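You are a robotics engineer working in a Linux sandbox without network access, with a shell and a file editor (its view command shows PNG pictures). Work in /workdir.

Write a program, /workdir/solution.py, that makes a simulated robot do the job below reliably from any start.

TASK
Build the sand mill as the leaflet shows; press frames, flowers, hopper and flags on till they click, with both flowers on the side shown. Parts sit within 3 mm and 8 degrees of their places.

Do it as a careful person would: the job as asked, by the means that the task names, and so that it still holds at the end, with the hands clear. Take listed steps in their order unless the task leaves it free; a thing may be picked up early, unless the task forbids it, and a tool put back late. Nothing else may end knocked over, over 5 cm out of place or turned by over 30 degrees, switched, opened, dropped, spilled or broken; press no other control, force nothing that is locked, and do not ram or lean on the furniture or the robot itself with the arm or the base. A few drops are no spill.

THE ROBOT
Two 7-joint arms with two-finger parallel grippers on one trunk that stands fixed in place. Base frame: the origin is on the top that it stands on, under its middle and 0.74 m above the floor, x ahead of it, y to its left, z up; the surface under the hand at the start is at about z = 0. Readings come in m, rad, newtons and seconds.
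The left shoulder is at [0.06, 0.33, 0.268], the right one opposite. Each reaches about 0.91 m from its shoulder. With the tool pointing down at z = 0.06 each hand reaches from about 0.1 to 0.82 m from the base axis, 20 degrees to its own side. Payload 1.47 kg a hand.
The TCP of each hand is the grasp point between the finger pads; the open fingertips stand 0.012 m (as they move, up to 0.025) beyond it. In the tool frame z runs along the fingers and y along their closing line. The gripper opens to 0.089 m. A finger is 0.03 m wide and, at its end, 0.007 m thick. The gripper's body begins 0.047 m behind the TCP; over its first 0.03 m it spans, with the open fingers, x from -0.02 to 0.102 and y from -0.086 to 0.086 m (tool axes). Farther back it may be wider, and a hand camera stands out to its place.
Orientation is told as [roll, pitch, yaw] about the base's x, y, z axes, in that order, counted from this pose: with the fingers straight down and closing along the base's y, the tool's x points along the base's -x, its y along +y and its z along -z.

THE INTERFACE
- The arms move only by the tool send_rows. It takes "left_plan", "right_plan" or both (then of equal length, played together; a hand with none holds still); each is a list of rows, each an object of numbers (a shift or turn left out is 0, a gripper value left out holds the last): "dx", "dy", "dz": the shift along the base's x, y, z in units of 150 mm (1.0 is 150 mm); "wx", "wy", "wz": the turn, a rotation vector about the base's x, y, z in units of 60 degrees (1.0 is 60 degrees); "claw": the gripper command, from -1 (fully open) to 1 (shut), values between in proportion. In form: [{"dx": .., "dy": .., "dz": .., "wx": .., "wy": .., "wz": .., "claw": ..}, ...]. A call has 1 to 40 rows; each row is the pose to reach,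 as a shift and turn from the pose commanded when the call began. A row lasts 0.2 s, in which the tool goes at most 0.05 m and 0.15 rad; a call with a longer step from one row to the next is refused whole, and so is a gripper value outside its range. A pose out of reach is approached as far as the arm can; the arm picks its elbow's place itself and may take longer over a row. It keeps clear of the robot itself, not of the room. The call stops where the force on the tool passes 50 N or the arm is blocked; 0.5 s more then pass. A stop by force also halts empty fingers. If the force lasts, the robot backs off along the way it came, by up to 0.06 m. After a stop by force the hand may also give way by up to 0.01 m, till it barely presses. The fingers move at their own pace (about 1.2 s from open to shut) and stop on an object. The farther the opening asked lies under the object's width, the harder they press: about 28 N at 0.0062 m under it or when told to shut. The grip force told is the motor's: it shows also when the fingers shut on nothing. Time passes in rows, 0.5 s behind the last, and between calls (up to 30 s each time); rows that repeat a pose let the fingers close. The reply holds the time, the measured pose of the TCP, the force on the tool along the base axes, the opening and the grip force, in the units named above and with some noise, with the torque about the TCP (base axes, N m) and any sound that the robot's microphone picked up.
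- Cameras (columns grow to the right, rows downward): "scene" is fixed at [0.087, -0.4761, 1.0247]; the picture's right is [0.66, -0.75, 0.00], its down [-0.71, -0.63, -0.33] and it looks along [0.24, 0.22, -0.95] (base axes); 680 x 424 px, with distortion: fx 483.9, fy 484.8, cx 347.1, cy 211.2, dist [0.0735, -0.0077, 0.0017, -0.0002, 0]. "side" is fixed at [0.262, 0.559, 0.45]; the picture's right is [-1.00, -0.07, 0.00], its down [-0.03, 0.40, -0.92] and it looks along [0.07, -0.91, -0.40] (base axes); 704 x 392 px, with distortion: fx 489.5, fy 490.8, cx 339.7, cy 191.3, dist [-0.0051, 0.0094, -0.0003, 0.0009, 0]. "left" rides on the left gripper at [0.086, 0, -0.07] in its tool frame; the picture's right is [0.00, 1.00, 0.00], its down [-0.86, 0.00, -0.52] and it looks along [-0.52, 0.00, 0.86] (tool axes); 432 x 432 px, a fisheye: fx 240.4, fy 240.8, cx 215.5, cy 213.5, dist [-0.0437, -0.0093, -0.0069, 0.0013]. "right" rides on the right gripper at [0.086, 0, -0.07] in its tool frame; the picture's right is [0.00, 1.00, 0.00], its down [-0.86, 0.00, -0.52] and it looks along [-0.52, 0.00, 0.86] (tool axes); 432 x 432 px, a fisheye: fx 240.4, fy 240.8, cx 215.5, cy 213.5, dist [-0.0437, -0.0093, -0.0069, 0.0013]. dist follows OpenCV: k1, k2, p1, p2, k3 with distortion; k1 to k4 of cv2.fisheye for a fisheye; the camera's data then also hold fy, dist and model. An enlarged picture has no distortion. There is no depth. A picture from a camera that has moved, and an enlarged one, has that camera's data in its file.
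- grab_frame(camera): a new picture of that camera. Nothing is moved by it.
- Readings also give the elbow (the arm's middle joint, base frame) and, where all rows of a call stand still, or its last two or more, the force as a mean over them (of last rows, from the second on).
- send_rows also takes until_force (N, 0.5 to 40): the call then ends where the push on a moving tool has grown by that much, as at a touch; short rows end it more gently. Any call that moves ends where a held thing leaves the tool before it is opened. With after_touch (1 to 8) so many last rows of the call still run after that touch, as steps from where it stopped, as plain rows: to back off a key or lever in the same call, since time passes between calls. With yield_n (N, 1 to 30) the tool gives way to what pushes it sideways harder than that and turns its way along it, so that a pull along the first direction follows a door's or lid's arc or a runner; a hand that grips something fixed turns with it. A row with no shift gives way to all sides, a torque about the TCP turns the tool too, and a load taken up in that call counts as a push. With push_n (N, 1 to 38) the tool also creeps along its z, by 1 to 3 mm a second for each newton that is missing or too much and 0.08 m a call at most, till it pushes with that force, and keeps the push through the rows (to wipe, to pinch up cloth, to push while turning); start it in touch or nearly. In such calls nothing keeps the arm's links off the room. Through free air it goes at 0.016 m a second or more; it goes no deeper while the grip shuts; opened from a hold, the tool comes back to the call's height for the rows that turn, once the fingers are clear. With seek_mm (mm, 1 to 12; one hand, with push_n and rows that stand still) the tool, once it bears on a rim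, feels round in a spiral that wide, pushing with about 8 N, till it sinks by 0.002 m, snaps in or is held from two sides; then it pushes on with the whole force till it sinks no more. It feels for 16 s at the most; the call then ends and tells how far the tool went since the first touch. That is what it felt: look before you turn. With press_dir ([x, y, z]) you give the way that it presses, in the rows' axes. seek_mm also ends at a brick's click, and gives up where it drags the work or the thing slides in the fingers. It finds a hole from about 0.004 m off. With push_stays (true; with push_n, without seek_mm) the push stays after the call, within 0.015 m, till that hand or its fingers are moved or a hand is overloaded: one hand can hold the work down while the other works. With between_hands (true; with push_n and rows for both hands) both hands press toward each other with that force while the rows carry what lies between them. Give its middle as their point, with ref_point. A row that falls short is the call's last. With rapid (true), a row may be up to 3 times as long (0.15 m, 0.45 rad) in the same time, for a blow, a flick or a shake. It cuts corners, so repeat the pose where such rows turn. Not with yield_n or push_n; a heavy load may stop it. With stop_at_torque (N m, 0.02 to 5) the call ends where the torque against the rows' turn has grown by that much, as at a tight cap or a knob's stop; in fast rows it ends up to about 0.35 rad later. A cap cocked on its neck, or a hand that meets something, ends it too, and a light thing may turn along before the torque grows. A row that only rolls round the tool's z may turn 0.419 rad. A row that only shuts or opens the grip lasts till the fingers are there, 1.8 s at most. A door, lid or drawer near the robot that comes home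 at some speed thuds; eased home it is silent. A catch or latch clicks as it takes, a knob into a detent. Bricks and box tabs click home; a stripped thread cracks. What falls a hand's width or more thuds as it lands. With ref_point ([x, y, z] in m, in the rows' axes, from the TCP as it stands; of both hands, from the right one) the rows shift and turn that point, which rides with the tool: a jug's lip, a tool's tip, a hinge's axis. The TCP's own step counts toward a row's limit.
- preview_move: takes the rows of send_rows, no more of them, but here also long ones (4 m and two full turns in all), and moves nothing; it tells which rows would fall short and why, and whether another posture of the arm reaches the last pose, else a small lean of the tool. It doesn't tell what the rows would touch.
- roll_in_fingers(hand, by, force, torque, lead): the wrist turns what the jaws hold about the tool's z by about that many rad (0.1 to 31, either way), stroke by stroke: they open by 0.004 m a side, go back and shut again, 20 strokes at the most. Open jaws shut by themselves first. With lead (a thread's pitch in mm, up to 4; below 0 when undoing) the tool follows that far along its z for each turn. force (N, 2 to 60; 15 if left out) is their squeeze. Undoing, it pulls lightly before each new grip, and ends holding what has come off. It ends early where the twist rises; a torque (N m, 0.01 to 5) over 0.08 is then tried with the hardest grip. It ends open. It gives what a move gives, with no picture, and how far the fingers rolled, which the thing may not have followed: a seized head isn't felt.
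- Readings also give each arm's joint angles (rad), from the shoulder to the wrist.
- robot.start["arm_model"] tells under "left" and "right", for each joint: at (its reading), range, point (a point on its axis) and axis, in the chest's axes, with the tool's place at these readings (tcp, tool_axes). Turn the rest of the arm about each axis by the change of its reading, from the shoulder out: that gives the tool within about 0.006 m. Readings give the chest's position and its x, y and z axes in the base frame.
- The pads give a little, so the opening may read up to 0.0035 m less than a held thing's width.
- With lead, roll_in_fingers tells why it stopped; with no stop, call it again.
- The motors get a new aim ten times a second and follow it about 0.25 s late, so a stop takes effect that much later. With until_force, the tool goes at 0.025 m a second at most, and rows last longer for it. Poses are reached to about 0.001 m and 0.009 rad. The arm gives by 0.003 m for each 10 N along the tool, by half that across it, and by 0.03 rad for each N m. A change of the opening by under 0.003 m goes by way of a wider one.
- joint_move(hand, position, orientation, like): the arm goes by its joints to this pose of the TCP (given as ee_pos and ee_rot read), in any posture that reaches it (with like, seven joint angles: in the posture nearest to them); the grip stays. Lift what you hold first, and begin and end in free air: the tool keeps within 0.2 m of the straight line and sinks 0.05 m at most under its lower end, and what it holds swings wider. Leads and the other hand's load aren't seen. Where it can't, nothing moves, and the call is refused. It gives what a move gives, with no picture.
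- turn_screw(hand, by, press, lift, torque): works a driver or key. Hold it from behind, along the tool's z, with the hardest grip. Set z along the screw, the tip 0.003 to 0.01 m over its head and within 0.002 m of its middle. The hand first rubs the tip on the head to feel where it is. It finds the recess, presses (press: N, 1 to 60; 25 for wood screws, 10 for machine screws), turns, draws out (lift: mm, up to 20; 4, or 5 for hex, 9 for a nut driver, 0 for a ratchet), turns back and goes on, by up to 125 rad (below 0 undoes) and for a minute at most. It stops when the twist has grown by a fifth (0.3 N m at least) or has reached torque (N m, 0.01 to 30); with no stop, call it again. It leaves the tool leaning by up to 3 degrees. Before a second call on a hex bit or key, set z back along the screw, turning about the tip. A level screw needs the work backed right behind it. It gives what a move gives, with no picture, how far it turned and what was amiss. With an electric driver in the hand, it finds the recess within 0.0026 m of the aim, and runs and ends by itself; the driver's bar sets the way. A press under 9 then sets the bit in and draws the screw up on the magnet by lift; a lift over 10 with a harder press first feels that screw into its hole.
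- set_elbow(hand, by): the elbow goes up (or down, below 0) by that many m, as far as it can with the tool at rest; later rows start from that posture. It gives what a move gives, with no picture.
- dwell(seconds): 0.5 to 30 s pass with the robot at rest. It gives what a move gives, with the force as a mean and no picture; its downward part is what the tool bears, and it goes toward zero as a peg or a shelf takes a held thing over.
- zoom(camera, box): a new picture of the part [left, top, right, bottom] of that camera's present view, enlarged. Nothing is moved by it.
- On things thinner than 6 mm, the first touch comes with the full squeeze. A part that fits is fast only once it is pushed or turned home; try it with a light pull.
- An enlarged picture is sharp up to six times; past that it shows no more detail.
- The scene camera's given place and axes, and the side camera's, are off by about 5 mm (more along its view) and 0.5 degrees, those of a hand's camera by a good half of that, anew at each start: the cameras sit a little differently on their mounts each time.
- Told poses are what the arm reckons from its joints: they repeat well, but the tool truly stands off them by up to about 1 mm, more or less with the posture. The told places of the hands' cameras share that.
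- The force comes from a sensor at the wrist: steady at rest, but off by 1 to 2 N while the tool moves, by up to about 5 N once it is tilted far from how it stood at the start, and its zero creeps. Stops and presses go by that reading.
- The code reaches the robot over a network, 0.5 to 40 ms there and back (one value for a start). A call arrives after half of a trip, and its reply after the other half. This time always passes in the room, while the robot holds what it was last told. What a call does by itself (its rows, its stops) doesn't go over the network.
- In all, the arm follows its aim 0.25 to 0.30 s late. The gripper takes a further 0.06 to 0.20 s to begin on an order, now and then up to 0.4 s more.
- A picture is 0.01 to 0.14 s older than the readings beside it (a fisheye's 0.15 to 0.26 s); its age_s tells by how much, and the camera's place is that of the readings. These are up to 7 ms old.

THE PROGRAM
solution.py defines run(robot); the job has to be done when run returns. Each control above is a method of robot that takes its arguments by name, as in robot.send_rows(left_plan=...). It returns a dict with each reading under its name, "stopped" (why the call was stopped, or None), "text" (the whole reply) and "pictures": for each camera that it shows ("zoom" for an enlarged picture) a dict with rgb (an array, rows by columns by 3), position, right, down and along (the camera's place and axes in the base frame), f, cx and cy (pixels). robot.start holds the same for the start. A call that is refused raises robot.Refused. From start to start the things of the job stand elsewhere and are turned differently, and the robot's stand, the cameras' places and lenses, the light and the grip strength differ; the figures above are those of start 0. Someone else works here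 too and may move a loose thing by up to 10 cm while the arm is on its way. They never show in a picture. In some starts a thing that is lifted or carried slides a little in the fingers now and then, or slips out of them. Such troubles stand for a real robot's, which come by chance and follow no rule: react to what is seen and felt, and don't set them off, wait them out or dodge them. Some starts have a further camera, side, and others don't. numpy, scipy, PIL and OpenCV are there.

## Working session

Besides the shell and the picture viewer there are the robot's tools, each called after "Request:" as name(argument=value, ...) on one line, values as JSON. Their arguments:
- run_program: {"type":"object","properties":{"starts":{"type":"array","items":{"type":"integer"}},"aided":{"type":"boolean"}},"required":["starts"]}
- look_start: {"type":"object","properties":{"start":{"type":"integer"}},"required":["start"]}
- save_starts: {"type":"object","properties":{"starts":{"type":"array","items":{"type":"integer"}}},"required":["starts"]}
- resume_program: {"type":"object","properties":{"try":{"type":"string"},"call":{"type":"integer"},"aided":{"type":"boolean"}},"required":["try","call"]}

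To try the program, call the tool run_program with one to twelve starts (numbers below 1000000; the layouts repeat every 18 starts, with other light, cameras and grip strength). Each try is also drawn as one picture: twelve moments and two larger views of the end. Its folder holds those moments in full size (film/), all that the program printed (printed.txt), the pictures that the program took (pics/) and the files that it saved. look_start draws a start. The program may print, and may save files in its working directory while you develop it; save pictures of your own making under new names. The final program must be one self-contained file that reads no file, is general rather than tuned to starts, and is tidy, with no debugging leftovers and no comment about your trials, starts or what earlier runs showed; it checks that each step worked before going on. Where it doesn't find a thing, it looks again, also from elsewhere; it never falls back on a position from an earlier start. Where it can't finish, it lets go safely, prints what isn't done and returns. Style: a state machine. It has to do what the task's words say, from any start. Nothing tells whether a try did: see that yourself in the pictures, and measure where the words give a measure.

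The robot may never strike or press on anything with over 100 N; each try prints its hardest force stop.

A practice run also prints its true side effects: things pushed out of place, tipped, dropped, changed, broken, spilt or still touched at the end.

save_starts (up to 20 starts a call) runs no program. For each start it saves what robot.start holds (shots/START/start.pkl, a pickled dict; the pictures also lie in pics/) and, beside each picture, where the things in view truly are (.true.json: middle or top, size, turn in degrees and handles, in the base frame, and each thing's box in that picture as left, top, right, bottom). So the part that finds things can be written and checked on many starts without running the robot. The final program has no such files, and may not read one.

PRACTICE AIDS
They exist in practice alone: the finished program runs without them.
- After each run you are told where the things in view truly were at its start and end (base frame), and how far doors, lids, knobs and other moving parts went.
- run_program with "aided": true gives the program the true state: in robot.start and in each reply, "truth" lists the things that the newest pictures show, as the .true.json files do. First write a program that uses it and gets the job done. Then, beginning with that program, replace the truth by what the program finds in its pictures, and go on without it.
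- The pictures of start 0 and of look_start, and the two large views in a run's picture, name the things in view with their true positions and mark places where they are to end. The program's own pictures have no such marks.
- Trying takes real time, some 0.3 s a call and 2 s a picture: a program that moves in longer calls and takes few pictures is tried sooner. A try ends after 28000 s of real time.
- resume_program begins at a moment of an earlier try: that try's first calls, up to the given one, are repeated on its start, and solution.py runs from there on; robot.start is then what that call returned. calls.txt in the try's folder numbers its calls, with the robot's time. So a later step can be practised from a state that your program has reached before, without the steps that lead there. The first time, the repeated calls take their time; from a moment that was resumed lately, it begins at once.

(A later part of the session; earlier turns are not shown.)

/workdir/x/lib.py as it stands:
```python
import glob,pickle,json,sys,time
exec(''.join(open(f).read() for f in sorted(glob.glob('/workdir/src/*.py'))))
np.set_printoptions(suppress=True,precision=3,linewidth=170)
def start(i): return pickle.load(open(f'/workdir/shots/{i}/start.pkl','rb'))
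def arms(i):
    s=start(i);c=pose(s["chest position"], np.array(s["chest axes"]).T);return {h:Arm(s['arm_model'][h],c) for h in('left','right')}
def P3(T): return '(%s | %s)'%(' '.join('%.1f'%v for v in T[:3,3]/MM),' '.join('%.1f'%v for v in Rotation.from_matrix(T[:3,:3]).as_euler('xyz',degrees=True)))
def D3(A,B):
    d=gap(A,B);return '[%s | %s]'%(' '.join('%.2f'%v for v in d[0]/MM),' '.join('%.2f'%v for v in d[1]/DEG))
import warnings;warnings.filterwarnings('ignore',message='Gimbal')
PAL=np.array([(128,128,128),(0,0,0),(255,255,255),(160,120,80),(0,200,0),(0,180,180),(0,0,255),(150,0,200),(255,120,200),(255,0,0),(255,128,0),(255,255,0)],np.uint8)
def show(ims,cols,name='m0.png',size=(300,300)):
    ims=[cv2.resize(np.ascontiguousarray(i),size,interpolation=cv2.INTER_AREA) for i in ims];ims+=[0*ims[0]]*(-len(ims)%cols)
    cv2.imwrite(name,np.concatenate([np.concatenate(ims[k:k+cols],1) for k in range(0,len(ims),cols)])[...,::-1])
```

```bash
cd /workdir && cat src/k_plan.py src/h_world.py
```

```text
# ---------------------------------------------------------------------------
# Planning: which hand takes a part by which grasp, and where to
# ---------------------------------------------------------------------------

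BACK = 60 * MM    # a hand comes and leaves so far along its fingers
HOVER = 45 * MM   # a held part starts its way in so far before it meets anything
STRADDLE = 44 * MM   # open so wide, the fingers pass a flower and still stand on a plate


@dataclass
class Errand:
    """A part to be fetched for a seat, or without one to be set aside."""

    part: Part
    hand: Hand
    grasp: Grasp
    seat: Seat = None
    handed_over: bool = False
    cost: float = 0.0
    failures: int = 0


def backed(tool, by=BACK):
    return tool @ shift(z=-by)


def lean(tool):
    return math.acos(np.clip(-tool[2, 2], -1, 1))


def swept_boxes(width, back=0.0):
    """The gripper's boxes with some room round them, drawn out by a way back along the fingers."""
    boxes = gripper_boxes(width)
    margins = np.full((len(boxes), 3), 4 * MM)
    margins[[0, 1, 4, 5]] = (1.2 * MM, 1.2 * MM, 0.7 * MM)
    return boxes + margins[..., None] * (-1, 1) - np.outer(EZ, (back, 0))


def grippers_apart(a, b):
    """Whether two grasps leave each other room to come and go."""
    if a.tool[:3, 2] @ b.tool[:3, 2] > 0.75:
        return False
    for one, other in ((a, b), (b, a)):
        balls = balls_at(inv(one.tool) @ other.tool, box_balls(gripper_boxes(other.opening), 9 * MM))
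        if (box_distance(swept_boxes(one.opening, BACK), balls[:, :3]) < balls[:, 3]).any():
            return False
    return True


class Planner:
    """Plans for one part among the other things as they stand."""

    def __init__(self, world, hands, part):
        self.world, self.part = world.without(part), part
        self.points = self.world.points()
        self.spaces = {hand: Space(self.world, hand) for hand in hands}

    def clear(self, tool, width, back=0.0):
        """Whether the gripper touches nothing at that pose and on its way back."""
        boxes = swept_boxes(width, back)
        corners = apply(tool, box_corners(boxes))
        if corners[:, 2].min() < -1.2 * MM or self.world.wall_gaps(corners).min() < 0:
            return False
        points = self.points[((self.points > corners.min(0)) & (self.points < corners.max(0))).all(1)]
        points = apply(inv(tool), points)[:, None]
        return not ((points > boxes[..., 0]) & (points < boxes[..., 1])).all(2).any()

    def fits(self, tool, grasp, way):
        """Whether the gripper has room to come and close at that pose, and to carry the part along the way."""
        return (self.clear(tool, grasp.opening, BACK)
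                and all(self.clear(moved(tool, way * share), grasp.width) for share in (0, 0.3, 0.6, 1)))

    def strain(self, hand, poses):
        """How awkward and how tight a way through the poses is for a hand."""
        space = self.spaces[hand]
        path = space.work(poses)
        if path is None:
            return math.inf
        return hand.arm.strain(path).max() + max(0, 0.8 - space.spare(path, at_work=True).min() / (20 * MM))

    def lift(self):
        """The way up that takes the part above its neighbours."""
        around = np.linalg.norm((self.points - self.part.middle)[:, :2], axis=1) < self.part.kind.radius + 30 * MM
        return EZ * min(0.13, max(self.points[around, 2].max(initial=0) - self.part.skin[:, 2].min(), 0) + HOVER)

    def picks(self, grasps, useful=lambda hand, grasp, twin: True):
        """The grasps, and the errands that lift the part by a useful twin of them, roughly the best first."""
        lift, setbacks = self.lift(), self.part.setbacks
        twins = [(grasp.cost + 1.5 * lean(self.part.pose @ twin.tool) ** 2 + 0.05 * RANDOM.random()
                  + sum(twin.likeness(errand.grasp) for errand in setbacks), twin, grasp)
                 for grasp in grasps for twin in grasp.twins(self.part)]
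        for cost, twin, grasp in sorted(twins, key=lambda entry: entry[0]):
            tool = self.part.pose @ twin.tool
            if lean(tool) < 65 * DEG and self.fits(tool, twin, lift):
                for hand in (hand for hand in self.spaces if useful(hand, grasp, twin)):
                    strain = self.strain(hand, [backed(tool), tool, moved(tool, lift)])
                    strain += 0.4 * sum(errand.hand is hand for errand in setbacks)
                    if strain < math.inf:
                        yield grasp, Errand(self.part, hand, twin, cost=cost + strain)

    def may_press(self, hand, seat):
        """Whether the other hand can back this one up at the seat, if that is needed."""
        return not seat.backed or seat.local[0, 3] * hand.arm.mirror > 0 and self.backing(hand.other, seat) is not None

    def placing(self, hand, grasp, seat):
        """The cost and the part's pose for the best way to seat it by that grasp."""
        if not self.may_press(hand, seat):
            return math.inf, None
        goal, way = self.world.seated(seat).pose, self.world.way_out(seat) * (seat.free + HOVER)
        if seat.kind.folds in (1, 2):
            goals = goal @ seat.kind.twins
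        else:
            upright = heading(goal[2]) - heading(-grasp.tool[:, 2])
            goals = [goal @ turn(EZ * (upright + angle * DEG)) for angle in range(0, 360, 30)]
        best = math.inf, None
        for goal in sorted(goals, key=lambda T: lean(T @ grasp.tool)):
            tool = goal @ grasp.tool
            cost = 3 * lean(tool)
            if cost < min(best[0], 4.5) and self.fits(tool, grasp, way):
                cost += self.strain(hand, [moved(tool, way), tool, backed(tool)])
                best = (cost, goal) if cost < best[0] else best
        return best

    def backing(self, hand, seat):
        """The pose in which a hand can hold the mill against the push on a seat, or None."""
        return next((tool for tool in backing_poses(self.world.site, seat)
                     if self.clear(backed(tool, 4 * MM), 0, BACK) and self.strain(hand, [backed(tool), tool]) < math.inf), None)

    def direct(self, seat):
        """The best errand that takes the part to the seat in one hand, or None."""
        placings = {(hand, grasp): self.placing(hand, grasp, seat)[0]
                    for hand in self.spaces for grasp in GRASPS[seat.kind] if grasp.seats}
        picks = self.picks([grasp for grasp in GRASPS[seat.kind] if grasp.seats],
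                           lambda hand, grasp, twin: placings[hand, grasp] < math.inf)
        errands = (replace(errand, seat=seat, cost=errand.cost + placings[errand.hand, grasp]) for grasp, errand in picks)
        return min(itertools.islice(errands, 16), key=lambda errand: errand.cost, default=None)

    def takings(self, hand, seat):
        """The grasps by which a hand can seat the part, the best first."""
        costs = {grasp: grasp.cost + self.placing(hand, grasp, seat)[0] for grasp in GRASPS[seat.kind] if grasp.seats}
        grasps = [grasp for grasp in sorted(costs, key=costs.get) if costs[grasp] < math.inf]
        return [twin for grasp in grasps for twin in grasp.twins(self.part)[::1 if seat.kind.folds else 3]]

    def meeting(self, giver, given, takings):
        """A grasp for the other hand and the part's pose for a handover, or None."""
        taker = giver.other
        places = lattice((0.26, 0.32, 0.38), np.arange(-0.16, 0.17, 0.04), (0.12, 0.2, 0.28, 0.37)).reshape(-1, 3)
        places = places[self.spaces[giver].things.query(places)[0] > 0.1]
        turns = np.array([pose(axes=R) for R in Rotation.random(1000, RANDOM).as_matrix()])
        for taken in itertools.islice((grasp for grasp in takings if grippers_apart(given, grasp)), 4):
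            grasps = {giver: given, taker: taken}
            ease = sum((turns @ grasp.tool)[:, :3, 2] @ (0, hand.arm.mirror, -1) for hand, grasp in grasps.items())
            poses = np.array([moved(axes, RANDOM.choice(places)) for axes in turns[np.argsort(-ease)[:16]] for _ in range(3)])
            costs = 2 * poses[:, 2, 3] + sum(self.spaces[hand].strains(backed(poses @ grasp.tool, 1.5 * BACK))
                                             for hand, grasp in grasps.items())
            for T in poses[np.argsort(costs)[:min(8, np.isfinite(costs).sum())]]:
                giving, taking = T @ given.tool, T @ taken.tool
                paths = {giver: self.spaces[giver].work([giving, backed(giving, 1.5 * BACK)]),
                         taker: self.spaces[taker].work([backed(taking, 1.5 * BACK), taking])}
                if all(path is not None and self.spaces[hand].spare(path).min() > 0 for hand, path in paths.items()) and all(
                        ball_gaps(hand.arm.balls(path), hand.other.balls(paths[hand.other])).min() > 30 * MM
                        for hand, path in paths.items()):
                    return taken, T
        return None

    def handed_over(self, seat):
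        """An errand that takes the part to the seat by way of the other hand, or None."""
        takings = {hand: self.takings(hand.other, seat) for hand in self.spaces}
        picks = self.picks(GRASPS[seat.kind], lambda hand, _, twin: any(grippers_apart(twin, grasp) for grasp in takings[hand]))
        for errand in sorted((errand for _, errand in itertools.islice(picks, 6)), key=lambda errand: errand.cost):
            if self.meeting(errand.hand, errand.grasp, takings[errand.hand]):
                return replace(errand, seat=seat, handed_over=True)
        return None

    def spot(self, hand, grasp):
        """A free place on the table, best in reach of both hands, where the hand can put the part down; or None."""
        kind, site = self.part.kind, self.world.site
        places = lattice(np.arange(0.1, 0.5, 0.02), np.arange(self.world.low[1] + 0.11, 0.3, 0.02)).reshape(-1, 2)
        feet = np.concatenate([circle(0.1) + h.arm.shoulder[:2] for h in hand.rig.hands] + [circle(0.1)])
        filled = np.r_[self.points[:, :2], apply(site, BASE.skin * 1.3)[:, :2], feet]
        room = cKDTree(filled[spread(filled, 5 * MM)]).query(places)[0] - kind.radius
        costs = (np.linalg.norm(places - (0.28, -0.05), axis=1) + 0.4 * np.linalg.norm(places - self.part.middle[:2], axis=1)
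                 - 3 * np.minimum(room, 0.04))
        laid = laid_down(kind, self.part.pose)
        lowest = apply(laid @ grasp.tool, box_corners(swept_boxes(grasp.opening)))[:, 2].min()
        laid = moved(laid, EZ * np.clip(1 * MM - lowest, 0, 15 * MM) - apply(laid, kind.middle) * (1, 1, 0))
        for i in [i for i in np.argsort(costs) if room[i] > 10 * MM][:60:2]:
            options = []
            for yaw in range(0, 360, 45):
                T = shift(*places[i]) @ turn(EZ * yaw * DEG) @ laid
                tool = T @ grasp.tool
                if self.fits(tool, grasp, HOVER * EZ):
                    options.append((self.strain(hand, [moved(tool, HOVER * EZ), tool, backed(tool)]), yaw, T))
            if options and min(options)[0] < math.inf:
                return min(options)[2]
        return None

    def aside(self):
        """An errand that sets the part aside, or None."""
        if self.part.asides > 2 or self.part.in_holder and self.part.kind is not FLOWER:
            return None
        errands = [errand for _, errand in itertools.islice(self.picks(GRASPS[self.part.kind]), 6)]
        errands.sort(key=lambda errand: errand.cost)
        return next((errand for errand in errands if self.spot(errand.hand, errand.grasp) is not None), None)


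def lies_on(part, under):
    """Whether some of the part is straight above the other."""
    skin, below = part.skin, under.skin
    pairs = cKDTree(skin[:, :2]).sparse_distance_matrix(cKDTree(below[:, :2]), 1.5 * MM, output_type="ndarray")
    return len(pairs) > 0 and skin[pairs["i"], 2].mean() > below[pairs["j"], 2].mean()


def errand_for(world, hands, part, seat):
    """The errand that gets the part to its seat, or else to a free place from where it may get there; or None."""
    planner = Planner(world, hands, part)
    if seat and not any(planner.takings(hand, seat) for hand in hands):
        return None
    return seat and (planner.direct(seat) or planner.handed_over(seat)) or planner.aside()


def freeing_errand(world, hands, part, seat=None, depth=2):
    """The errand for the part, or else one that clears away what hinders it; or None."""
    hindrances = [other for other in world.loose if other is not part and other.kind is FLAG and lies_on(other, part)]
    errand = None if hindrances else errand_for(world, hands, part, seat)
    if errand or not depth:
        return errand
    if not hindrances:
        def distance(other):
            return min(norm(other.middle - part.middle), 0.4 * norm(other.middle - world.seated(seat).middle) if seat else 1)

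        around = sorted((other for other in world.loose if other is not part and distance(other) < 0.12), key=distance)
        groups = [[other] for other in around] + [around] * (len(around) > 1)
        hindrances = next((group for group in groups if errand_for(world.without(*group), hands, part, seat)), [])
    clearing = (freeing_errand(world, hands, other, depth=depth - 1) for other in hindrances)
    return next(filter(None, clearing), None) or errand_for(world, hands, part, seat)


def reseating_errand(world, hands, seat):
    """The best way to take hold of a seated part once more, or None."""
    part = world.seated(seat)
    planner = Planner(world.but(seats=[other for other in world.seats if other is not seat]), hands, part)
    grasps = WAIST_GRASPS if seat.kind is SHORT_FRAME else [grasp for grasp in GRASPS[seat.kind] if grasp.seats]
    errands = []
    for grasp in (twin for grasp in grasps for twin in grasp.twins(part)):
        tool = part.pose @ grasp.tool
        if lean(tool) < 80 * DEG and planner.fits(tool, grasp, 3 * MM * world.way_out(seat)):
            errands += [Errand(part, hand, grasp, seat, cost=grasp.cost + planner.strain(hand, [backed(tool), tool]))
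                        for hand in hands if planner.may_press(hand, seat)]
    return min((errand for errand in errands if errand.cost < math.inf), key=lambda errand: errand.cost, default=None)


def backing_poses(site, seat):
    """Poses in which shut fingertips hold the mill against the push on a seat, the best first.

    For a flower they stand against the short end of its axle, for a flag just over the roof's other end.
    """
    x, _, z = seat.local[:3, 3]
    if seat.kind is FLOWER:
        touch = pose((-36 * MM, 0, z), np.c_[EZ, -EY, EX])
        stances, aside = ((20, 0, 13), (30, 0, 14), (30, 90, 6.5), (30, -90, 6.5)), 3.5
    else:
        end = -np.sign(x)
        touch = pose((46 * MM * end, -25 * MM, z + 0.8 * MM), np.c_[EX * end, -EY * end, -EZ])
        stances, aside = ((40, 90, 7), (40, -90, 7), (30, 90, 7), (30, -90, 7)), 0
    return [site @ touch @ turn(EZ * roll * DEG) @ turn(EY * -pitch * DEG) @ shift(-edge * MM, aside * MM, -tip_reach(0))
            @ turn(EZ * spin * DEG) for roll in (0, 30, -30) for pitch, spin, edge in stances]


def plate_end(site, seat, end):
    """The pose in which the lower corners of both fingertips touch the top of a plate at its +x or -x end."""
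    touch = pose(seat.local[:3, 3] + (46.5 * MM * end, 0, 12 * MM), np.c_[-EX * end, EY * end, -EZ])
    return site @ touch @ turn(EY * 72 * DEG) @ shift(15 * MM, 0, -tip_reach(STRADDLE))


def crowding(world):
    """The loose parts that lie where the mill is to be, or too near it to be picked up once it has grown."""
    footprint = cKDTree(apply(world.site, BASE.skin)[:, :2])
    parts = []
    for part in world.loose:
        if part.kind is not BASE:
            x, y, _ = np.abs(apply(inv(world.site), part.middle))
            by_tower = math.hypot(max(x - 0.05, 0), max(y - 0.03, 0)) < 0.07 and part.kind not in (TALL_FRAME, BIG_WHEEL)
            if by_tower or footprint.query(part.skin[:, :2])[0].min() < 5 * MM:
                parts.append(part)
    return parts


def workable(world, hands):
    """Whether the hands have room for the flowers, the tools and the flags at the world's site."""
    tools = [part for part in world.loose if part.kind in (RAKE, SPADE)]
    for seat in world.seats:
        if seat.kind in (FLOWER, RAKE, SPADE, FLAG):
            planner = Planner(world.before(seat).but(loose=tools), hands, world.seated(seat))
            if not any(planner.placing(hand, grasp, seat)[0] < math.inf for hand in hands[seat.kind is not FLAG:]
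                       for grasp in GRASPS[seat.kind] if grasp.seats):
                return False
    return True


def choose_site(world, hands, base):
    """Where to build: where the base lies if that will do, or else close by with the flowers' side to the right."""
    sites = [shift(x, base.pose[1, 3] + y) @ turn(EZ * -90 * DEG)
             for x in np.arange(0.24, 0.41, 0.02) for y in np.arange(-0.08, 0.09, 0.02)]
    if abs(wrap(heading(base.pose[:, 0]) + 90 * DEG)) < 15 * DEG:
        sites.append(base.pose)
    fixed = world.but(loose=[]).points()
    fixed = cKDTree(fixed[fixed[:, 2] < 0.05, :2])
    options = []
    for site in sites:
        crowd = crowding(world.but(site=site))
        room = fixed.query(apply(site, BASE.skin[::5])[:, :2])[0].min()
        if room > (0 if site is base.pose else 10 * MM) and not any(part.kind in (SHORT_FRAME, RAKE, SPADE) for part in crowd):
            cost = norm(gap(site, base.pose)[0]) + abs(site[0, 3] - 0.32) + 0.1 * (len(crowd) + (site is not base.pose))
            options.append((cost, world.but(site=site).without(base, *crowd)))
    for _, option in sorted(options, key=lambda entry: entry[0]):
        if workable(option, hands):
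            return option.site
    raise Lost("there is no room to build the mill")


def next_errand(world, hands):
    """What to do next for the first open seat."""
    seat = world.open_seats[0]
    crowd = crowding(world) if len(world.mill) <= 1 else []
    wanted = [(part, None) for part in crowd] or [(part, seat) for part in world.loose if part.kind is seat.kind]
    for depth in (0, 2):
        errands = [errand for part, goal in wanted if (errand := freeing_errand(world, hands, part, goal, depth))]
        if errands:
            return min(errands, key=lambda errand: (errand.seat is None, errand.handed_over, errand.cost))
    raise Lost(f"no way was found to fetch the {seat.kind.name}")


# ---------------------------------------------------------------------------
# What stands where
# ---------------------------------------------------------------------------

def best_run(values):
    """First and last index of the run of values with the greatest sum."""
    sums = np.r_[0, np.cumsum(values)]
    end = int(np.argmax(sums - np.minimum.accumulate(sums)))
    return int(np.argmin(sums[:end + 1])), end - 1


def table_corners(views):
    """The least and the greatest x and y of the table's top."""
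    xs, ys = np.arange(-0.4, 1.0, 4 * MM), np.arange(-1.3, 1.3, 2 * MM)
    labels = np.array([view.read(view.labels, lattice(xs, ys, [0])[:, :, 0], COLOURS.index("dark")) for view in views])
    wood, wall = ((labels == COLOURS.index(name)).sum(0) for name in ("wood", "other"))
    table = 2 * wood > wall
    right, left = best_run(table[(xs > 0.1) & (xs < 0.6)].mean(0) - 0.2)
    near, far = best_run(table[:, right:left].mean(1) - 0.1)
    return np.array([xs[near], ys[right]]), np.array([xs[far], ys[left]])


@dataclass(eq=False)
class Seat:
    """A part's place in the mill."""

    kind: Kind
    local: np.ndarray   # its pose in the base's frame
    bearers: list       # the seats of the parts that guide and bear it
    free: float         # so far out of the seat it is free of them
    drop: float = 0.0   # so far out it is let go; with 0 it is pressed in till it clicks
    filled: bool = False

    @property
    def clicks(self):
        return bool(self.bearers) and not self.drop

    @property
    def backed(self):
        """Whether pressing the part in would shove or tip the mill, were it not for the other hand."""
        return self.kind in (FLOWER, FLAG)


def leaflet_seats():
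    """The seats in the leaflet's order. The base's sockets are on its +y side, and the flowers go on +x."""
    seats = []

    def add(kind, place, bearers, free, drop=0, axes=np.eye(4)):
        seats.append(Seat(kind, pose(np.array(place) * MM) @ axes, bearers, free * MM, drop * MM))
        return seats[-1]

    across, level = turn(EZ * 90 * DEG), turn(EY * 90 * DEG)
    base = add(BASE, (0, 0, 0), [], 0)
    lower = [base] + [add(TALL_FRAME, (x, 0, 16), [base], 10, axes=across) for x in (-30, 30)]
    big_wheel = add(BIG_WHEEL, (0, 0, 55.6), lower, 51, 11, level)
    floor = add(FLOOR, (0, 0, 95.8), lower, 7.5, 5.5)
    upper = [floor] + [add(SHORT_FRAME, (x, 0, 107.8), [floor], 10, axes=across) for x in (-30, 30)]
    small_wheel = add(SMALL_WHEEL, (0, 0, 138.6), upper, 42, 11, level)
    roof = add(ROOF, (0, 0, 169.7), upper, 7.5, 5.5)
    add(FLOWER, (38, 0, 55.6), [big_wheel], 10, axes=level)
    add(FLOWER, (38, 0, 138.6), [small_wheel], 10, axes=level)
    hopper = add(HOPPER, (0, 0, 176.7), [roof], 9)
    add(RAKE, (62, 40, 5), [base], 23, 6)
    add(SPADE, (-62, 40, 5), [base], 23, 6)
    add(FLAG, (42, 0, 181.7), [roof, hopper], 9)
    add(FLAG, (-42, 0, 181.7), [roof, hopper], 9)
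    add(SIEVE, (0, 0, 212), [roof, hopper], 12, 3)
    return seats


class World:
    """The table, with walls at its right and far edges, and the things on it."""

    def __init__(self, views):
        for view in views:
            view.balance()
        self.low, self.high = table_corners(views)
        self.ground = 0.29   # all below is taken as filled until it has been looked at
        self.site = None     # where the mill is built
        self.seats = leaflet_seats()
        self.loose, self.fixtures = [], []
        self.clutter = np.zeros((0, 3))

    def but(self, **changes):
        world = copy.copy(self)
        vars(world).update(changes)
        return world

    def without(self, *parts):
        return self.but(loose=[part for part in self.loose if part not in parts])

    def before(self, seat):
        """The world with the mill built up to that seat."""
        return self.but(seats=[replace(earlier, filled=True) for earlier in self.seats[:self.seats.index(seat)]])

    def seated(self, seat):
        return Part(seat.kind, self.site @ seat.local)

    def way_out(self, seat):
        return self.site[:3, 0] if seat.kind is FLOWER else EZ

    @property
    def mill(self):
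        return [self.seated(seat) for seat in self.seats if seat.filled]

    @property
    def open_seats(self):
        return [seat for seat in self.seats if not seat.filled]

    @property
    def things(self):
        return self.mill + self.loose + self.fixtures

    def points(self):
        return np.concatenate([self.clutter] + [part.skin for part in self.things])

    def wall_gaps(self, points):
        return np.minimum(points[..., 1] - self.low[1], self.high[0] - points[..., 0])
```

```bash
cd /workdir && cat src/l_look.py; cat x/dev.py x/ld.py
```

```text
# ---------------------------------------------------------------------------
# Looking
# ---------------------------------------------------------------------------

IN_FINGERS = (2, 0.5, 3, 0.7, 2.5, 2)             # how a held part may be off, in the tool's axes
IN_MILL = (1.5, 1.5, 0.3, 0.03, 0.03, 1)          # how the parts of the mill may be off together
OTHER_ARM = (1.5, 1.5, 1.5, 0.2, 0.2, 0.2)        # how one arm may be off the other
# For each hand the stations of a survey: x of the spot looked at and the azimuth of the look.
STATIONS = {"left": ((0.4, 0), (0.2, 150), (0.2, -140), (0.33, -70)),
            "right": ((0.2, -150), (0.4, 20), (0.18, 140), (0.33, -50))}


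class Eyes:
    """Keeps the world's model true to the pictures."""

    def __init__(self, rig, world):
        self.rig, self.world = rig, world
        self.surveys = 0
        self.stale = True   # whether something has gone astray since the last survey

    def close_views(self, points, worker=None, margin=8 * MM):
        """Enlarged views of the points from both hands. Places in them count as the working hand reckons them."""
        views = []
        for hand in self.rig.hands:
            view = self.rig.close_view(hand, points, margin)
            if view:
                view.sigma = OTHER_ARM if hand.other is worker else view.sigma
                views.append(view)
        return views

    def stations(self):
        """Take the hands from station to station over the table, and yield the hand that has got to one."""
        world, (left, right) = self.world, self.rig.hands
        middle = (world.low[1] + 0.35) / 2
        visit(world, left, [left.looking(np.array([0.3, 0.25, 0]), azimuth, 70, 0.48) for azimuth in (-20, 20, -60)])
        for hand, ys in ((right, np.linspace(middle, world.low[1] + 0.2, 4)), (left, np.linspace(0.3, middle + 0.1, 4))):
            for y, (x, azimuth) in zip(ys, STATIONS[hand.name]):
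                azimuth += 50 * self.surveys
                if visit(world, hand, [hand.looking(np.array([x, y, 0]), azimuth + aside, elevation, 0.46 / math.sin(elevation * DEG))
                                       for aside in (0, 30, -30, 60, -60) for elevation in (72, 62)]):
                    yield hand

    def green_view(self, hand, view):
        """An enlarged picture of the largest green patch in a hand's view."""
        boxes = cv2.connectedComponentsWithStats(view.mask("green").astype(np.uint8))[2][1:]
        if not len(boxes):
            return []
        left, top, width, height, _ = boxes[boxes[:, 4].argmax()].tolist()
        box = np.clip([left - 12, top - 12, left + width + 12, top + height + 12], 0, view.size[0])
        return [self.rig.picture("zoom", hand, box=box.tolist())]

    def calibrate(self, base, wide, close):
        """Learn how the hands' cameras sit, from the base seen from all round and from each hand's own fingers."""
        bodies = [body_of(base, 5)] + [Body([(FINGERS, hand.first_pose)], (0.3, 0.2, 0.4, 0.2, 0.2, 0.2), only_in=hand.first_view)
                                       for hand in self.rig.hands]
        for views, reach in ((wide, 8 * MM), (close, 3 * MM), (close, 1.5 * MM)):
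            fit(bodies, views + [hand.first_view for hand in self.rig.hands], reach=reach,
                cameras=[hand.camera for hand in self.rig.hands])
            bodies[0] = best_fit(BASE, [bodies[0].pose, bodies[0].pose @ turn(EZ * math.pi)], views, [])
        base.pose = bodies[0].pose

    def survey(self):
        """Look the whole table over, and find the mill and the loose parts."""
        world, wide, close = self.world, [], []
        for hand in self.stations():
            wide.append(self.rig.wide_view(hand))
            close += [] if world.fixtures else self.green_view(hand, wide[-1])
        self.surveys += 1
        if len(wide) < 4:
            raise Lost("the hands could not get round the table")
        if not world.fixtures:
            world.low, world.high = table_corners(wide)
        region = (VOLUME[..., 2] < 0.11) & (world.wall_gaps(VOLUME) > 0) & (VOLUME[..., 0] > world.low[0]) & (VOLUME[..., 1] < 0.55)
        for hand in self.rig.hands:
            region &= np.linalg.norm((VOLUME - hand.arm.shoulder)[..., :2], axis=-1) > 0.07
        for part in world.mill:
            region |= np.linalg.norm(VOLUME - part.middle, axis=-1) < 0.1
        if not world.fixtures:
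            base = Finder(wide, region).find(BASE)
            if not base:
                raise Lost("the base was not found")
            self.calibrate(base, wide, close)
            world.loose = [base]
        finder = Finder(wide, region, self.close_views)
        self.take_stock(finder)
        if not world.fixtures:
            self.find_fixtures(finder)
        self.stale = False

    def take_stock(self, finder):
        """Keep what is still where it was, and search for the rest of the kit."""
        world = self.world
        if world.mill and not finder.confirms(world.mill[0], world.mill[1:]):
            base = finder.find(BASE)
            if not base:
                raise Lost("the base was not found")
            world.site = finder.found.pop().pose
        sure = [part for part in world.mill + world.loose
                if finder.confirms(part, [other for other in world.things if norm(other.middle - part.middle) > 0])]
        doubtful = [seat for seat in world.seats
                    if seat.filled and not any(norm(part.middle - world.seated(seat).middle) == 0 for part in sure)]
        for part in sure:
            finder.note(part)
        world.loose = [part for part in world.loose if part in sure]
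        known = [part.kind for part in world.mill + world.loose + [hand.load for hand in self.rig.hands if hand.load]]
        finds = [(kind, finder.find(kind)) for kind in KIT for _ in range(kind.count - known.count(kind))]
        world.loose += [part for _, part in finds if part]
        for seat in doubtful:
            stray = finder.find(seat.kind)
            if stray and norm(stray.middle - world.seated(seat).middle) > 6 * MM:
                world.loose.append(stray)
                seat.filled = False
        missing = [kind.name for kind, part in finds if not part]
        if missing and (self.surveys < 2 or not world.fixtures):
            raise Lost("not found: " + ", ".join(missing))

    def find_fixtures(self, finder):
        """Place the leaflet, the holders of the frames and of the tools, and whatever else stands about."""
        world = self.world
        places = {kind: [part.pose[:3, 3] * (1, 1, 0) for part in world.loose if part.kind is kind] for kind in KIT}
        rack = Part(RACK, pose(np.mean(places[TALL_FRAME] + places[SHORT_FRAME], 0)))
        stand = Part(STAND, pose(np.mean(places[SPADE] + places[RAKE], 0)))
        world.fixtures = [finder.leaflet(world.loose[0]), rack, stand]
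        finder.note(world.fixtures[0])
        world.clutter = finder.clutter((0.16, world.low[1] + 0.03), world.high - 0.03)
        world.ground = 0.0

    def measure(self, bodies, views, others):
        """Fit the bodies, and make sure that the pictures do show them there. All but the first may be hidden."""
        first = bodies[0]
        for reach in (3 * MM, 7 * MM):
            fit(bodies, views, others, reach)
            if first.pieces[0][0] is FLAG:
                first.pieces = [(FLAG, rolled_right(first.pose, views, others))]
            cover = triangles_of([piece for body in bodies for piece in body.pieces] + others)
            doubtful = [body for body in bodies if (body is first or body.points > 60)
                        and body.score < max(0.42, 1.05 - colour_share(body.pieces, views, cover))]
            if not doubtful:
                return
        raise Lost(f"the {doubtful[0].pieces[0][0].name} is not where it was expected")

    def locate(self, hand, part):
        """Measure a loose part's pose anew for the hand that is above it. If that fails, the part is forgotten."""
        body = body_of(part)
        self.world.loose.remove(part)
        self.measure([body], self.close_views(part.skin, hand, 12 * MM), [other.piece for other in self.world.things])
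        part.pose = body.pose
        self.world.loose.append(part)

    def held(self, hand):
        return Body([(hand.load.kind, hand.pose @ hand.hold)], IN_FINGERS, hand.pose @ shift(z=15 * MM))

    def offered(self, hand):
        """The pose of the part that the other hand holds out, as this hand reckons it."""
        body = self.held(hand.other)
        body.sigma = np.hypot(body.sigma, 1)
        self.measure([body], self.close_views(apply(body.pose, hand.other.load.kind.skin), hand, 12 * MM), [])
        hand.other.hold = inv(hand.other.pose) @ body.pose
        return body.pose

    def bearers(self, seat, site):
        """What bears a seat as a body, and the rest of the mill."""
        filled = [other for other in self.world.seats if other.filled]
        body = Body([(other.kind, site @ other.local) for other in seat.bearers], IN_MILL, pose((site @ seat.local)[:3, 3]))
        return body, [(other.kind, site @ other.local) for other in filled if other not in seat.bearers and other is not seat]

    def sight(self, hand, seat, site):
        """Measure how a hand holds its part. Returns the site that the seat's bearers tell."""
        held, (bearers, rest) = self.held(hand), self.bearers(seat, site)
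        points = np.r_[apply(held.pose, seat.kind.skin), apply(site @ seat.local, seat.kind.skin)]
        self.measure([held, bearers], self.close_views(points, hand, 30 * MM), rest)
        hand.hold = inv(hand.pose) @ held.pose
        return bearers.pose @ inv(seat.bearers[0].local)

    def inspect(self, hand, seat):
        """Measure the part that should be in a seat. Returns it, and the site that its bearers tell."""
        part, (bearers, rest) = self.world.seated(seat), self.bearers(seat, self.world.site)
        body = Body([part.piece], (2, 2, 2, 3, 3, 3))
        self.measure([body, bearers], self.close_views(part.skin, hand, 30 * MM), rest)
        return Part(seat.kind, body.pose), bearers.pose @ inv(seat.bearers[0].local)

    def watch(self, hand, pieces, avoid):
        """Put a hand where it sees the pieces well, from another side than the working hand does."""
        worker = hand.other
        points = np.concatenate([apply(T, kind.skin[spread(kind.skin, kind.radius / 5)]) for kind, T in pieces])
        target = points.mean(0)
        cover = np.r_[triangles_of(pieces + near(self.world.things, target, 0.2)),
                      apply(worker.pose, box_triangles(gripper_boxes(worker.width)))]
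        first_ray = unit(target - (worker.pose @ worker.mount)[:3, 3])

        def merit(tool):
            view = hand.view_from(tool)
            view.balls, ray = worker.arm.balls(worker.posture), target - view.eye
            ahead = unit(ray) @ view.pose[:3, 2] > math.cos(20 * DEG)
            crossing = min(0.8, norm(np.cross(unit(ray), first_ray)))
            return ahead * view.shows(points, cover).mean() * crossing / max(0.35, norm(ray))

        tools = [hand.looking(target, azimuth, elevation, distance) for azimuth in (-90, -60, -120, -30, -150, -5)
                 for elevation in (20, 32, 45) for distance in (0.34, 0.26, 0.42)]
        merits = np.array([merit(tool) for tool in tools])
        present = 1.4 * merit(hand.pose)
        visit(self.world, hand, [tools[i] for i in np.argsort(-merits) if merits[i] > present], avoid)


# ---- dev harness: logging, picture dumps, resume support
import builtins, pickle, time as _time, os, traceback, base64, zlib, warnings
warnings.filterwarnings('ignore',message='Gimbal');np.set_printoptions(suppress=True,precision=2,linewidth=200)
_f=open('out.txt','w')
def log(*a): builtins.print(*a,file=_f,flush=True)
def print(*a): log('!!',*a);builtins.print(*a)
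def P3(T): return '(%s | %s)'%(' '.join('%.1f'%v for v in T[:3,3]/MM),' '.join('%.1f'%v for v in Rotation.from_matrix(T[:3,:3]).as_euler('xyz',degrees=True)))
def D3(A,B):
    d=gap(A,B);return '[%s | %s]'%(' '.join('%.1f'%v for v in d[0]/MM),' '.join('%.1f'%v for v in d[1]/DEG))
CAP=[1300,900];_call=Rig.call;_N=[0];_last=[_time.process_time()];JOB=[None]
def _logged(self,control,**k):
    CAP[0]-=1
    if CAP[0]<0 or _time.process_time()>CAP[1]: raise RuntimeError('CAP')
    cpu=_time.process_time()-_last[0]
    try: r=_call(self,control,**k)
    except Trouble as e:
        log('   REFUSED',control,e);raise
    _N[0]+=1;_last[0]=_time.process_time()
    s=f"   #{_N[0]} t={self.readings['clock']} cpu {cpu:.1f} {control} {k.get('camera','')}"+' '.join(f'{a}={b}' for a,b in k.items() if a in('until_force','push_n','seek_mm','yield_n','push_stays'))
    for H in self.hands:
        h=H.name
        if k.get('hand')==h or h+'_plan' in k:
            s+=f" {h} {P3(H.pose@TOOL_DOWN)} F{r[h+'_wrist_force']} w{r[h+'_width']*1000:.1f}/{r[h+'_finger_force']:.0f}"
            if control=='joint_move': s+=" q["+' '.join('%.2f'%a for a in H.posture)+f"] dq {np.abs(H.posture-k['like']).max():.2f}"
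    ex=[l for l in r['text'].split('\n') if l and not l.startswith(('left_','right_','chest','clock','left joints','right joints','truth','head pan'))] if control not in('zoom','grab_frame') else re.findall('heard.*',r['text'])
    if control not in('dwell','zoom') or ex: log(s,*ex)
    return r
Rig.call=_logged
_K=[0];_views=[None]
def dump(bodies,others):
    _K[0]+=1;ims=[];cover=triangles_of([p for b in bodies for p in b.pieces]+list(others))
    for v in _views[0][:4]:
        im=v.rgb.copy()
        for b in bodies:
            for u in v.project(Matches(v,b,cover,.001).points): cv2.circle(im,tuple(np.round(u*16).astype(int).tolist()),6,(255,0,255) if b.pieces[0][0].colour not in('pink','purple','red') else (0,255,0),-1,cv2.LINE_AA,4)
        ims.append(cv2.resize(im,(432,432)))
    if ims: cv2.imwrite(f'fit{_K[0]:03d}.jpg',np.concatenate(ims+[0*ims[0]]*(2-len(ims)),1)[...,::-1])
    return cover
_measure=Eyes.measure
def keep(bodies,views,others):
    nn=lambda L:[(k.name,T) for k,T in L]
    pickle.dump(([(nn(b.pieces),b.sigma,b.frame) for b in bodies],[dict(vars(v),camera=vars(v.camera),smooth=None,_labels=None) for v in views],nn(others)),open(f'm{_K[0]+1:03d}.pkl','wb'))
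def measure(self,bodies,views,others):
    before=[b.pose for b in bodies]
    if bodies[0].pieces[0][0] is FLAG: keep(bodies,views,others)
    try: _measure(self,bodies,views,others)
    except Lost:
        if bodies[0].pieces[0][0] is not FLAG: keep(bodies,views,others)
        raise
    finally:
        cover=dump(bodies,others)
        for b,T in zip(bodies,before): log(f'  fit{_K[0]}',b.pieces[0][0].name,'s %.2f c %.2f n %d v%d'%(b.score,colour_share(b.pieces,views,cover),b.points,len(views)),P3(b.pose),'moved',D3(T,b.pose))
Eyes.measure=measure
def _wrap(cls,name,after):
    f=getattr(cls,name)
    def g(self,*a,**k):
        r=f(self,*a,**k);after(self,r,*a);return r
    setattr(cls,name,g)
_wrap(Eyes,'calibrate',lambda s,r,*a:[log('  CAM',h.name,P3(h.camera.error)) for h in s.rig.hands])
_wrap(Eyes,'sight',lambda s,r,h,*a:log('  HOLD',P3(h.hold)))
_wrap(Eyes,'inspect',lambda s,r,h,seat:log('  CHECK',seat.kind.name,'%.1f mm %.1f deg'%tuple(np.array(seat.kind.miss(r[0].pose,r[1]@seat.local))/(MM,DEG)),P3(inv(r[1])@r[0].pose)))
def _found(s,r,kind):
    log('  FIND',kind.name,r and P3(r.pose),DEBUG);DEBUG.clear()
_wrap(Finder,'find',_found)
_SV=[]
def _keep(s,r,pic,hand):
    if not JOB[0].world.fixtures: _SV.append((hand.name,pic,r.triangles.astype(np.float32),r.balls));pickle.dump(_SV,open('sv.pkl','wb'))
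_wrap(Rig,'view',_keep)
_KINDS={k.name:k for k in KIT+[RACK,STAND,LEAFLET]};SNAP={}
def snapshot(J,state):
    W=J.world;pp=lambda L:[(p.kind.name,p.pose) for p in L];e=J.errand
    SNAP['static']=dict(low=W.low,high=W.high,clutter=W.clutter.astype(np.float16),fixtures=pp(W.fixtures))
    SNAP.setdefault(_N[0],dict(state=state,site=W.site,filled=[s.filled for s in W.seats],locals=[s.local for s in W.seats],loose=pp(W.loose),clicks=J.rig.clicks,surveys=J.eyes.surveys,
      readings={k:v for k,v in J.rig.readings.items() if k.startswith(('left_','right_'))},
      hands=[(h.camera.error,h.camera.gains,h.aim,h.hold,bool(h.load)) for h in J.hands],
      errand=e and (pp([e.part])[0],W.loose.index(e.part) if e.part in W.loose else None,J.hands.index(e.hand),vars(e.grasp),e.seat and W.seats.index(e.seat),e.handed_over)))
    pickle.dump(SNAP,open('snap.pkl','wb'))
def restore(J,S,s):
    W=J.world;pp=lambda L:[Part(_KINDS[n],T) for n,T in L]
    W.low,W.high,W.clutter,W.fixtures,W.ground=S['low'],S['high'],S['clutter'].astype(float),pp(S['fixtures']),0.
    W.site,W.loose,J.rig.snaps,J.eyes.surveys=s['site'],pp(s['loose']),s['clicks'],s['surveys']
    J.eyes.stale=False
    if s['locals'][11][2,3]<.1:
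        o=[*range(11),13,11,12,14,15,16];s=dict(s,locals=[s['locals'][i] for i in o],filled=[s['filled'][i] for i in o])
    for a,b in zip(W.seats,s.get('locals',[])): a.local=b
    for a,b in zip(W.seats,s['filled']): a.filled=b
    e=s['errand']
    if e: J.errand=Errand(pp([e[0]])[0] if e[1] is None else W.loose[e[1]],J.hands[e[2]],Grasp(**e[3]),None if e[4] is None else W.seats[e[4]],e[5])
    for h,(h.camera.error,h.camera.gains,h.aim,h.hold,l) in zip(J.hands,s['hands']): h.load=J.errand.part if l else None
    return State[s['state']]
HOOK=[lambda J,state:None]
def _state(st):
    f=getattr(Job,st.name.lower())
    def g(self):
        e=self.errand
        log('==',_N[0],st.name,'clicks',self.rig.clicks,*([e.part.kind.name,e.hand.name,'seat',e.seat and self.world.seats.index(e.seat),'HO'*e.handed_over,P3(e.part.pose),'lean %d'%(lean(e.part.pose@e.grasp.tool)/DEG),'cost %.1f'%e.cost] if st is State.PICK_UP else []))
        snapshot(self,st.name)
        if HOOK[0](self,st): return None
        return f(self)
    setattr(Job,st.name.lower(),g)
for _s in State: _state(_s)
RESUME=None;MOST_TROUBLES=10
def run(robot):
    try:
        first=State.SURVEY
        if RESUME:
            S,s,_N[0]=pickle.loads(zlib.decompress(base64.b64decode(RESUME)))
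            st=dict(robot.start);st.update(robot.dwell(seconds=0.5));st['pictures']={h:robot.grab_frame(camera=h)['pictures'][h] for h in('left','right')};st['pictures']['scene']=st['pictures']['left'];robot.start=st;_N[0]+=3
        J=JOB[0]=Job(robot)
        if RESUME: first=restore(J,S,s)
        J.run(first)
    except Exception: log(traceback.format_exc());builtins.print('EXC',traceback.format_exc()[-300:])
# load(run, call) -> Job restored from a snapshot
exec(open('/workdir/x/lib.py').read());exec(open('/workdir/x/why.py').read())
_d=open('/workdir/x/dev.py').read();exec(_d[_d.index('_KINDS={'):_d.index('HOOK=[')])
def load(run,call=None,state='PLAN'):
    d=sorted(glob.glob(f'/workdir/runs/{run}'))[-1];S=pickle.load(open(d+'/snap.pkl','rb'))
    if call is None: call=[k for k,v in S.items() if k!='static' and v['state']==state][-1]
    class Rb: start=start(int(d.split('start')[1])%18)
    J=Job(Rb);restore(J,S['static'],S[call]);J.rig.readings.update(S[call]['readings']);return J
def whypick(J,part,n=6):
    P=Planner(J.world,J.hands,part);lift=P.lift();print(part.kind.name,P3(part.pose),'lift',lift[2]);k=0
    for g in GRASPS[part.kind]:
        for t in g.twins(part):
            T=part.pose@t.tool
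            if lean(T)<65*DEG and k<n:
                f=P.fits(T,t,lift);print(' ',P3(T@TOOL_DOWN),'seats',g.seats,'fits',f)
                if f:
                    k+=1
                    for h in J.hands: print('  ',h.name);explain(P.spaces[h],[backed(T),T,moved(T,lift)])
    return P
def bestpick(J,part,n=4):
    P=Planner(J.world,J.hands,part);lift=P.lift();out=[];nf=0
    for g in GRASPS[part.kind]:
        for t in g.twins(part):
            T=part.pose@t.tool
            if lean(T)<65*DEG and P.fits(T,t,lift):
                nf+=1
                if nf<400:
                  for h in J.hands:
                    S=P.spaces[h];poses=[backed(T),T,moved(T,lift)]
                    for q in S.arm.postures(poses[0]):
                        if S.spare(q[None],True)[0]>-.03:
                            p=S.arm.follow(q,[X for A,B in zip(poses,poses[1:]) for X in line(A,B,.03,.2)])
                            if p is not None: out.append((S.spare(p,True).min(),h.name,P3(T@TOOL_DOWN),p[0].round(2).tolist(),{k:v for k,v in why(S,p,True).items() if v[0]<3}))
    print(part.kind.name,P3(part.pose),'fitting',nf)
    for hn in('left','right'):
        for o in sorted([o for o in out if o[1]==hn],key=lambda o:-o[0])[:n]: print('  ',*o[1:])
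def replay(run,call):
    "Job at a snapshot with a fake robot that returns the stored pictures"
    J=load(run,call);d=sorted(glob.glob(f'/workdir/runs/{run}'))[-1]
    calls=[int(l.split()[0]) for l in open(d+'/calls.txt') if 'zoom' in l or 'grab' in l]
    pics=sorted((f for f in glob.glob(d+'/pics/*.png')),key=lambda f:int(f.split('/')[-1].split('_')[0]))
    it=iter([p for c,p in zip(calls[::-1],pics[::-1]) if c>call][::-1])
    def pic(**k):
        f=next(it);p=json.load(open(f[:-3]+'json'));p['rgb']=cv2.imread(f)[...,::-1].copy();return dict(text='',pictures={'zoom':p})
    class R:
        Refused=KeyError;zoom=grab_frame=staticmethod(pic);dwell=staticmethod(lambda **k:dict(text=''))
    J.rig.robot=R;return J
def states(run,name): return [k for k,v in pickle.load(open(glob.glob(f'/workdir/runs/{run}')[-1]+'/snap.pkl','rb')).items() if k!='static' and v['state']==name]
def meas(run,n):
    B,V,O=pickle.load(open(glob.glob(f'/workdir/runs/{run}')[-1]+f'/m{n:03d}.pkl','rb'));kk=lambda L:[(_KINDS[k],T) for k,T in L];views=[]
    for d in V:
        v=View.__new__(View);vars(v).update(d);v.camera=Camera();vars(v.camera).update(d['camera']);v.smooth=cv2.GaussianBlur(np.sqrt(v.rgb.astype(np.float32)*255),(0,0),.8);views.append(v)
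    return [Body(kk(p),s,f) for p,s,f in B],views,kk(O)
```

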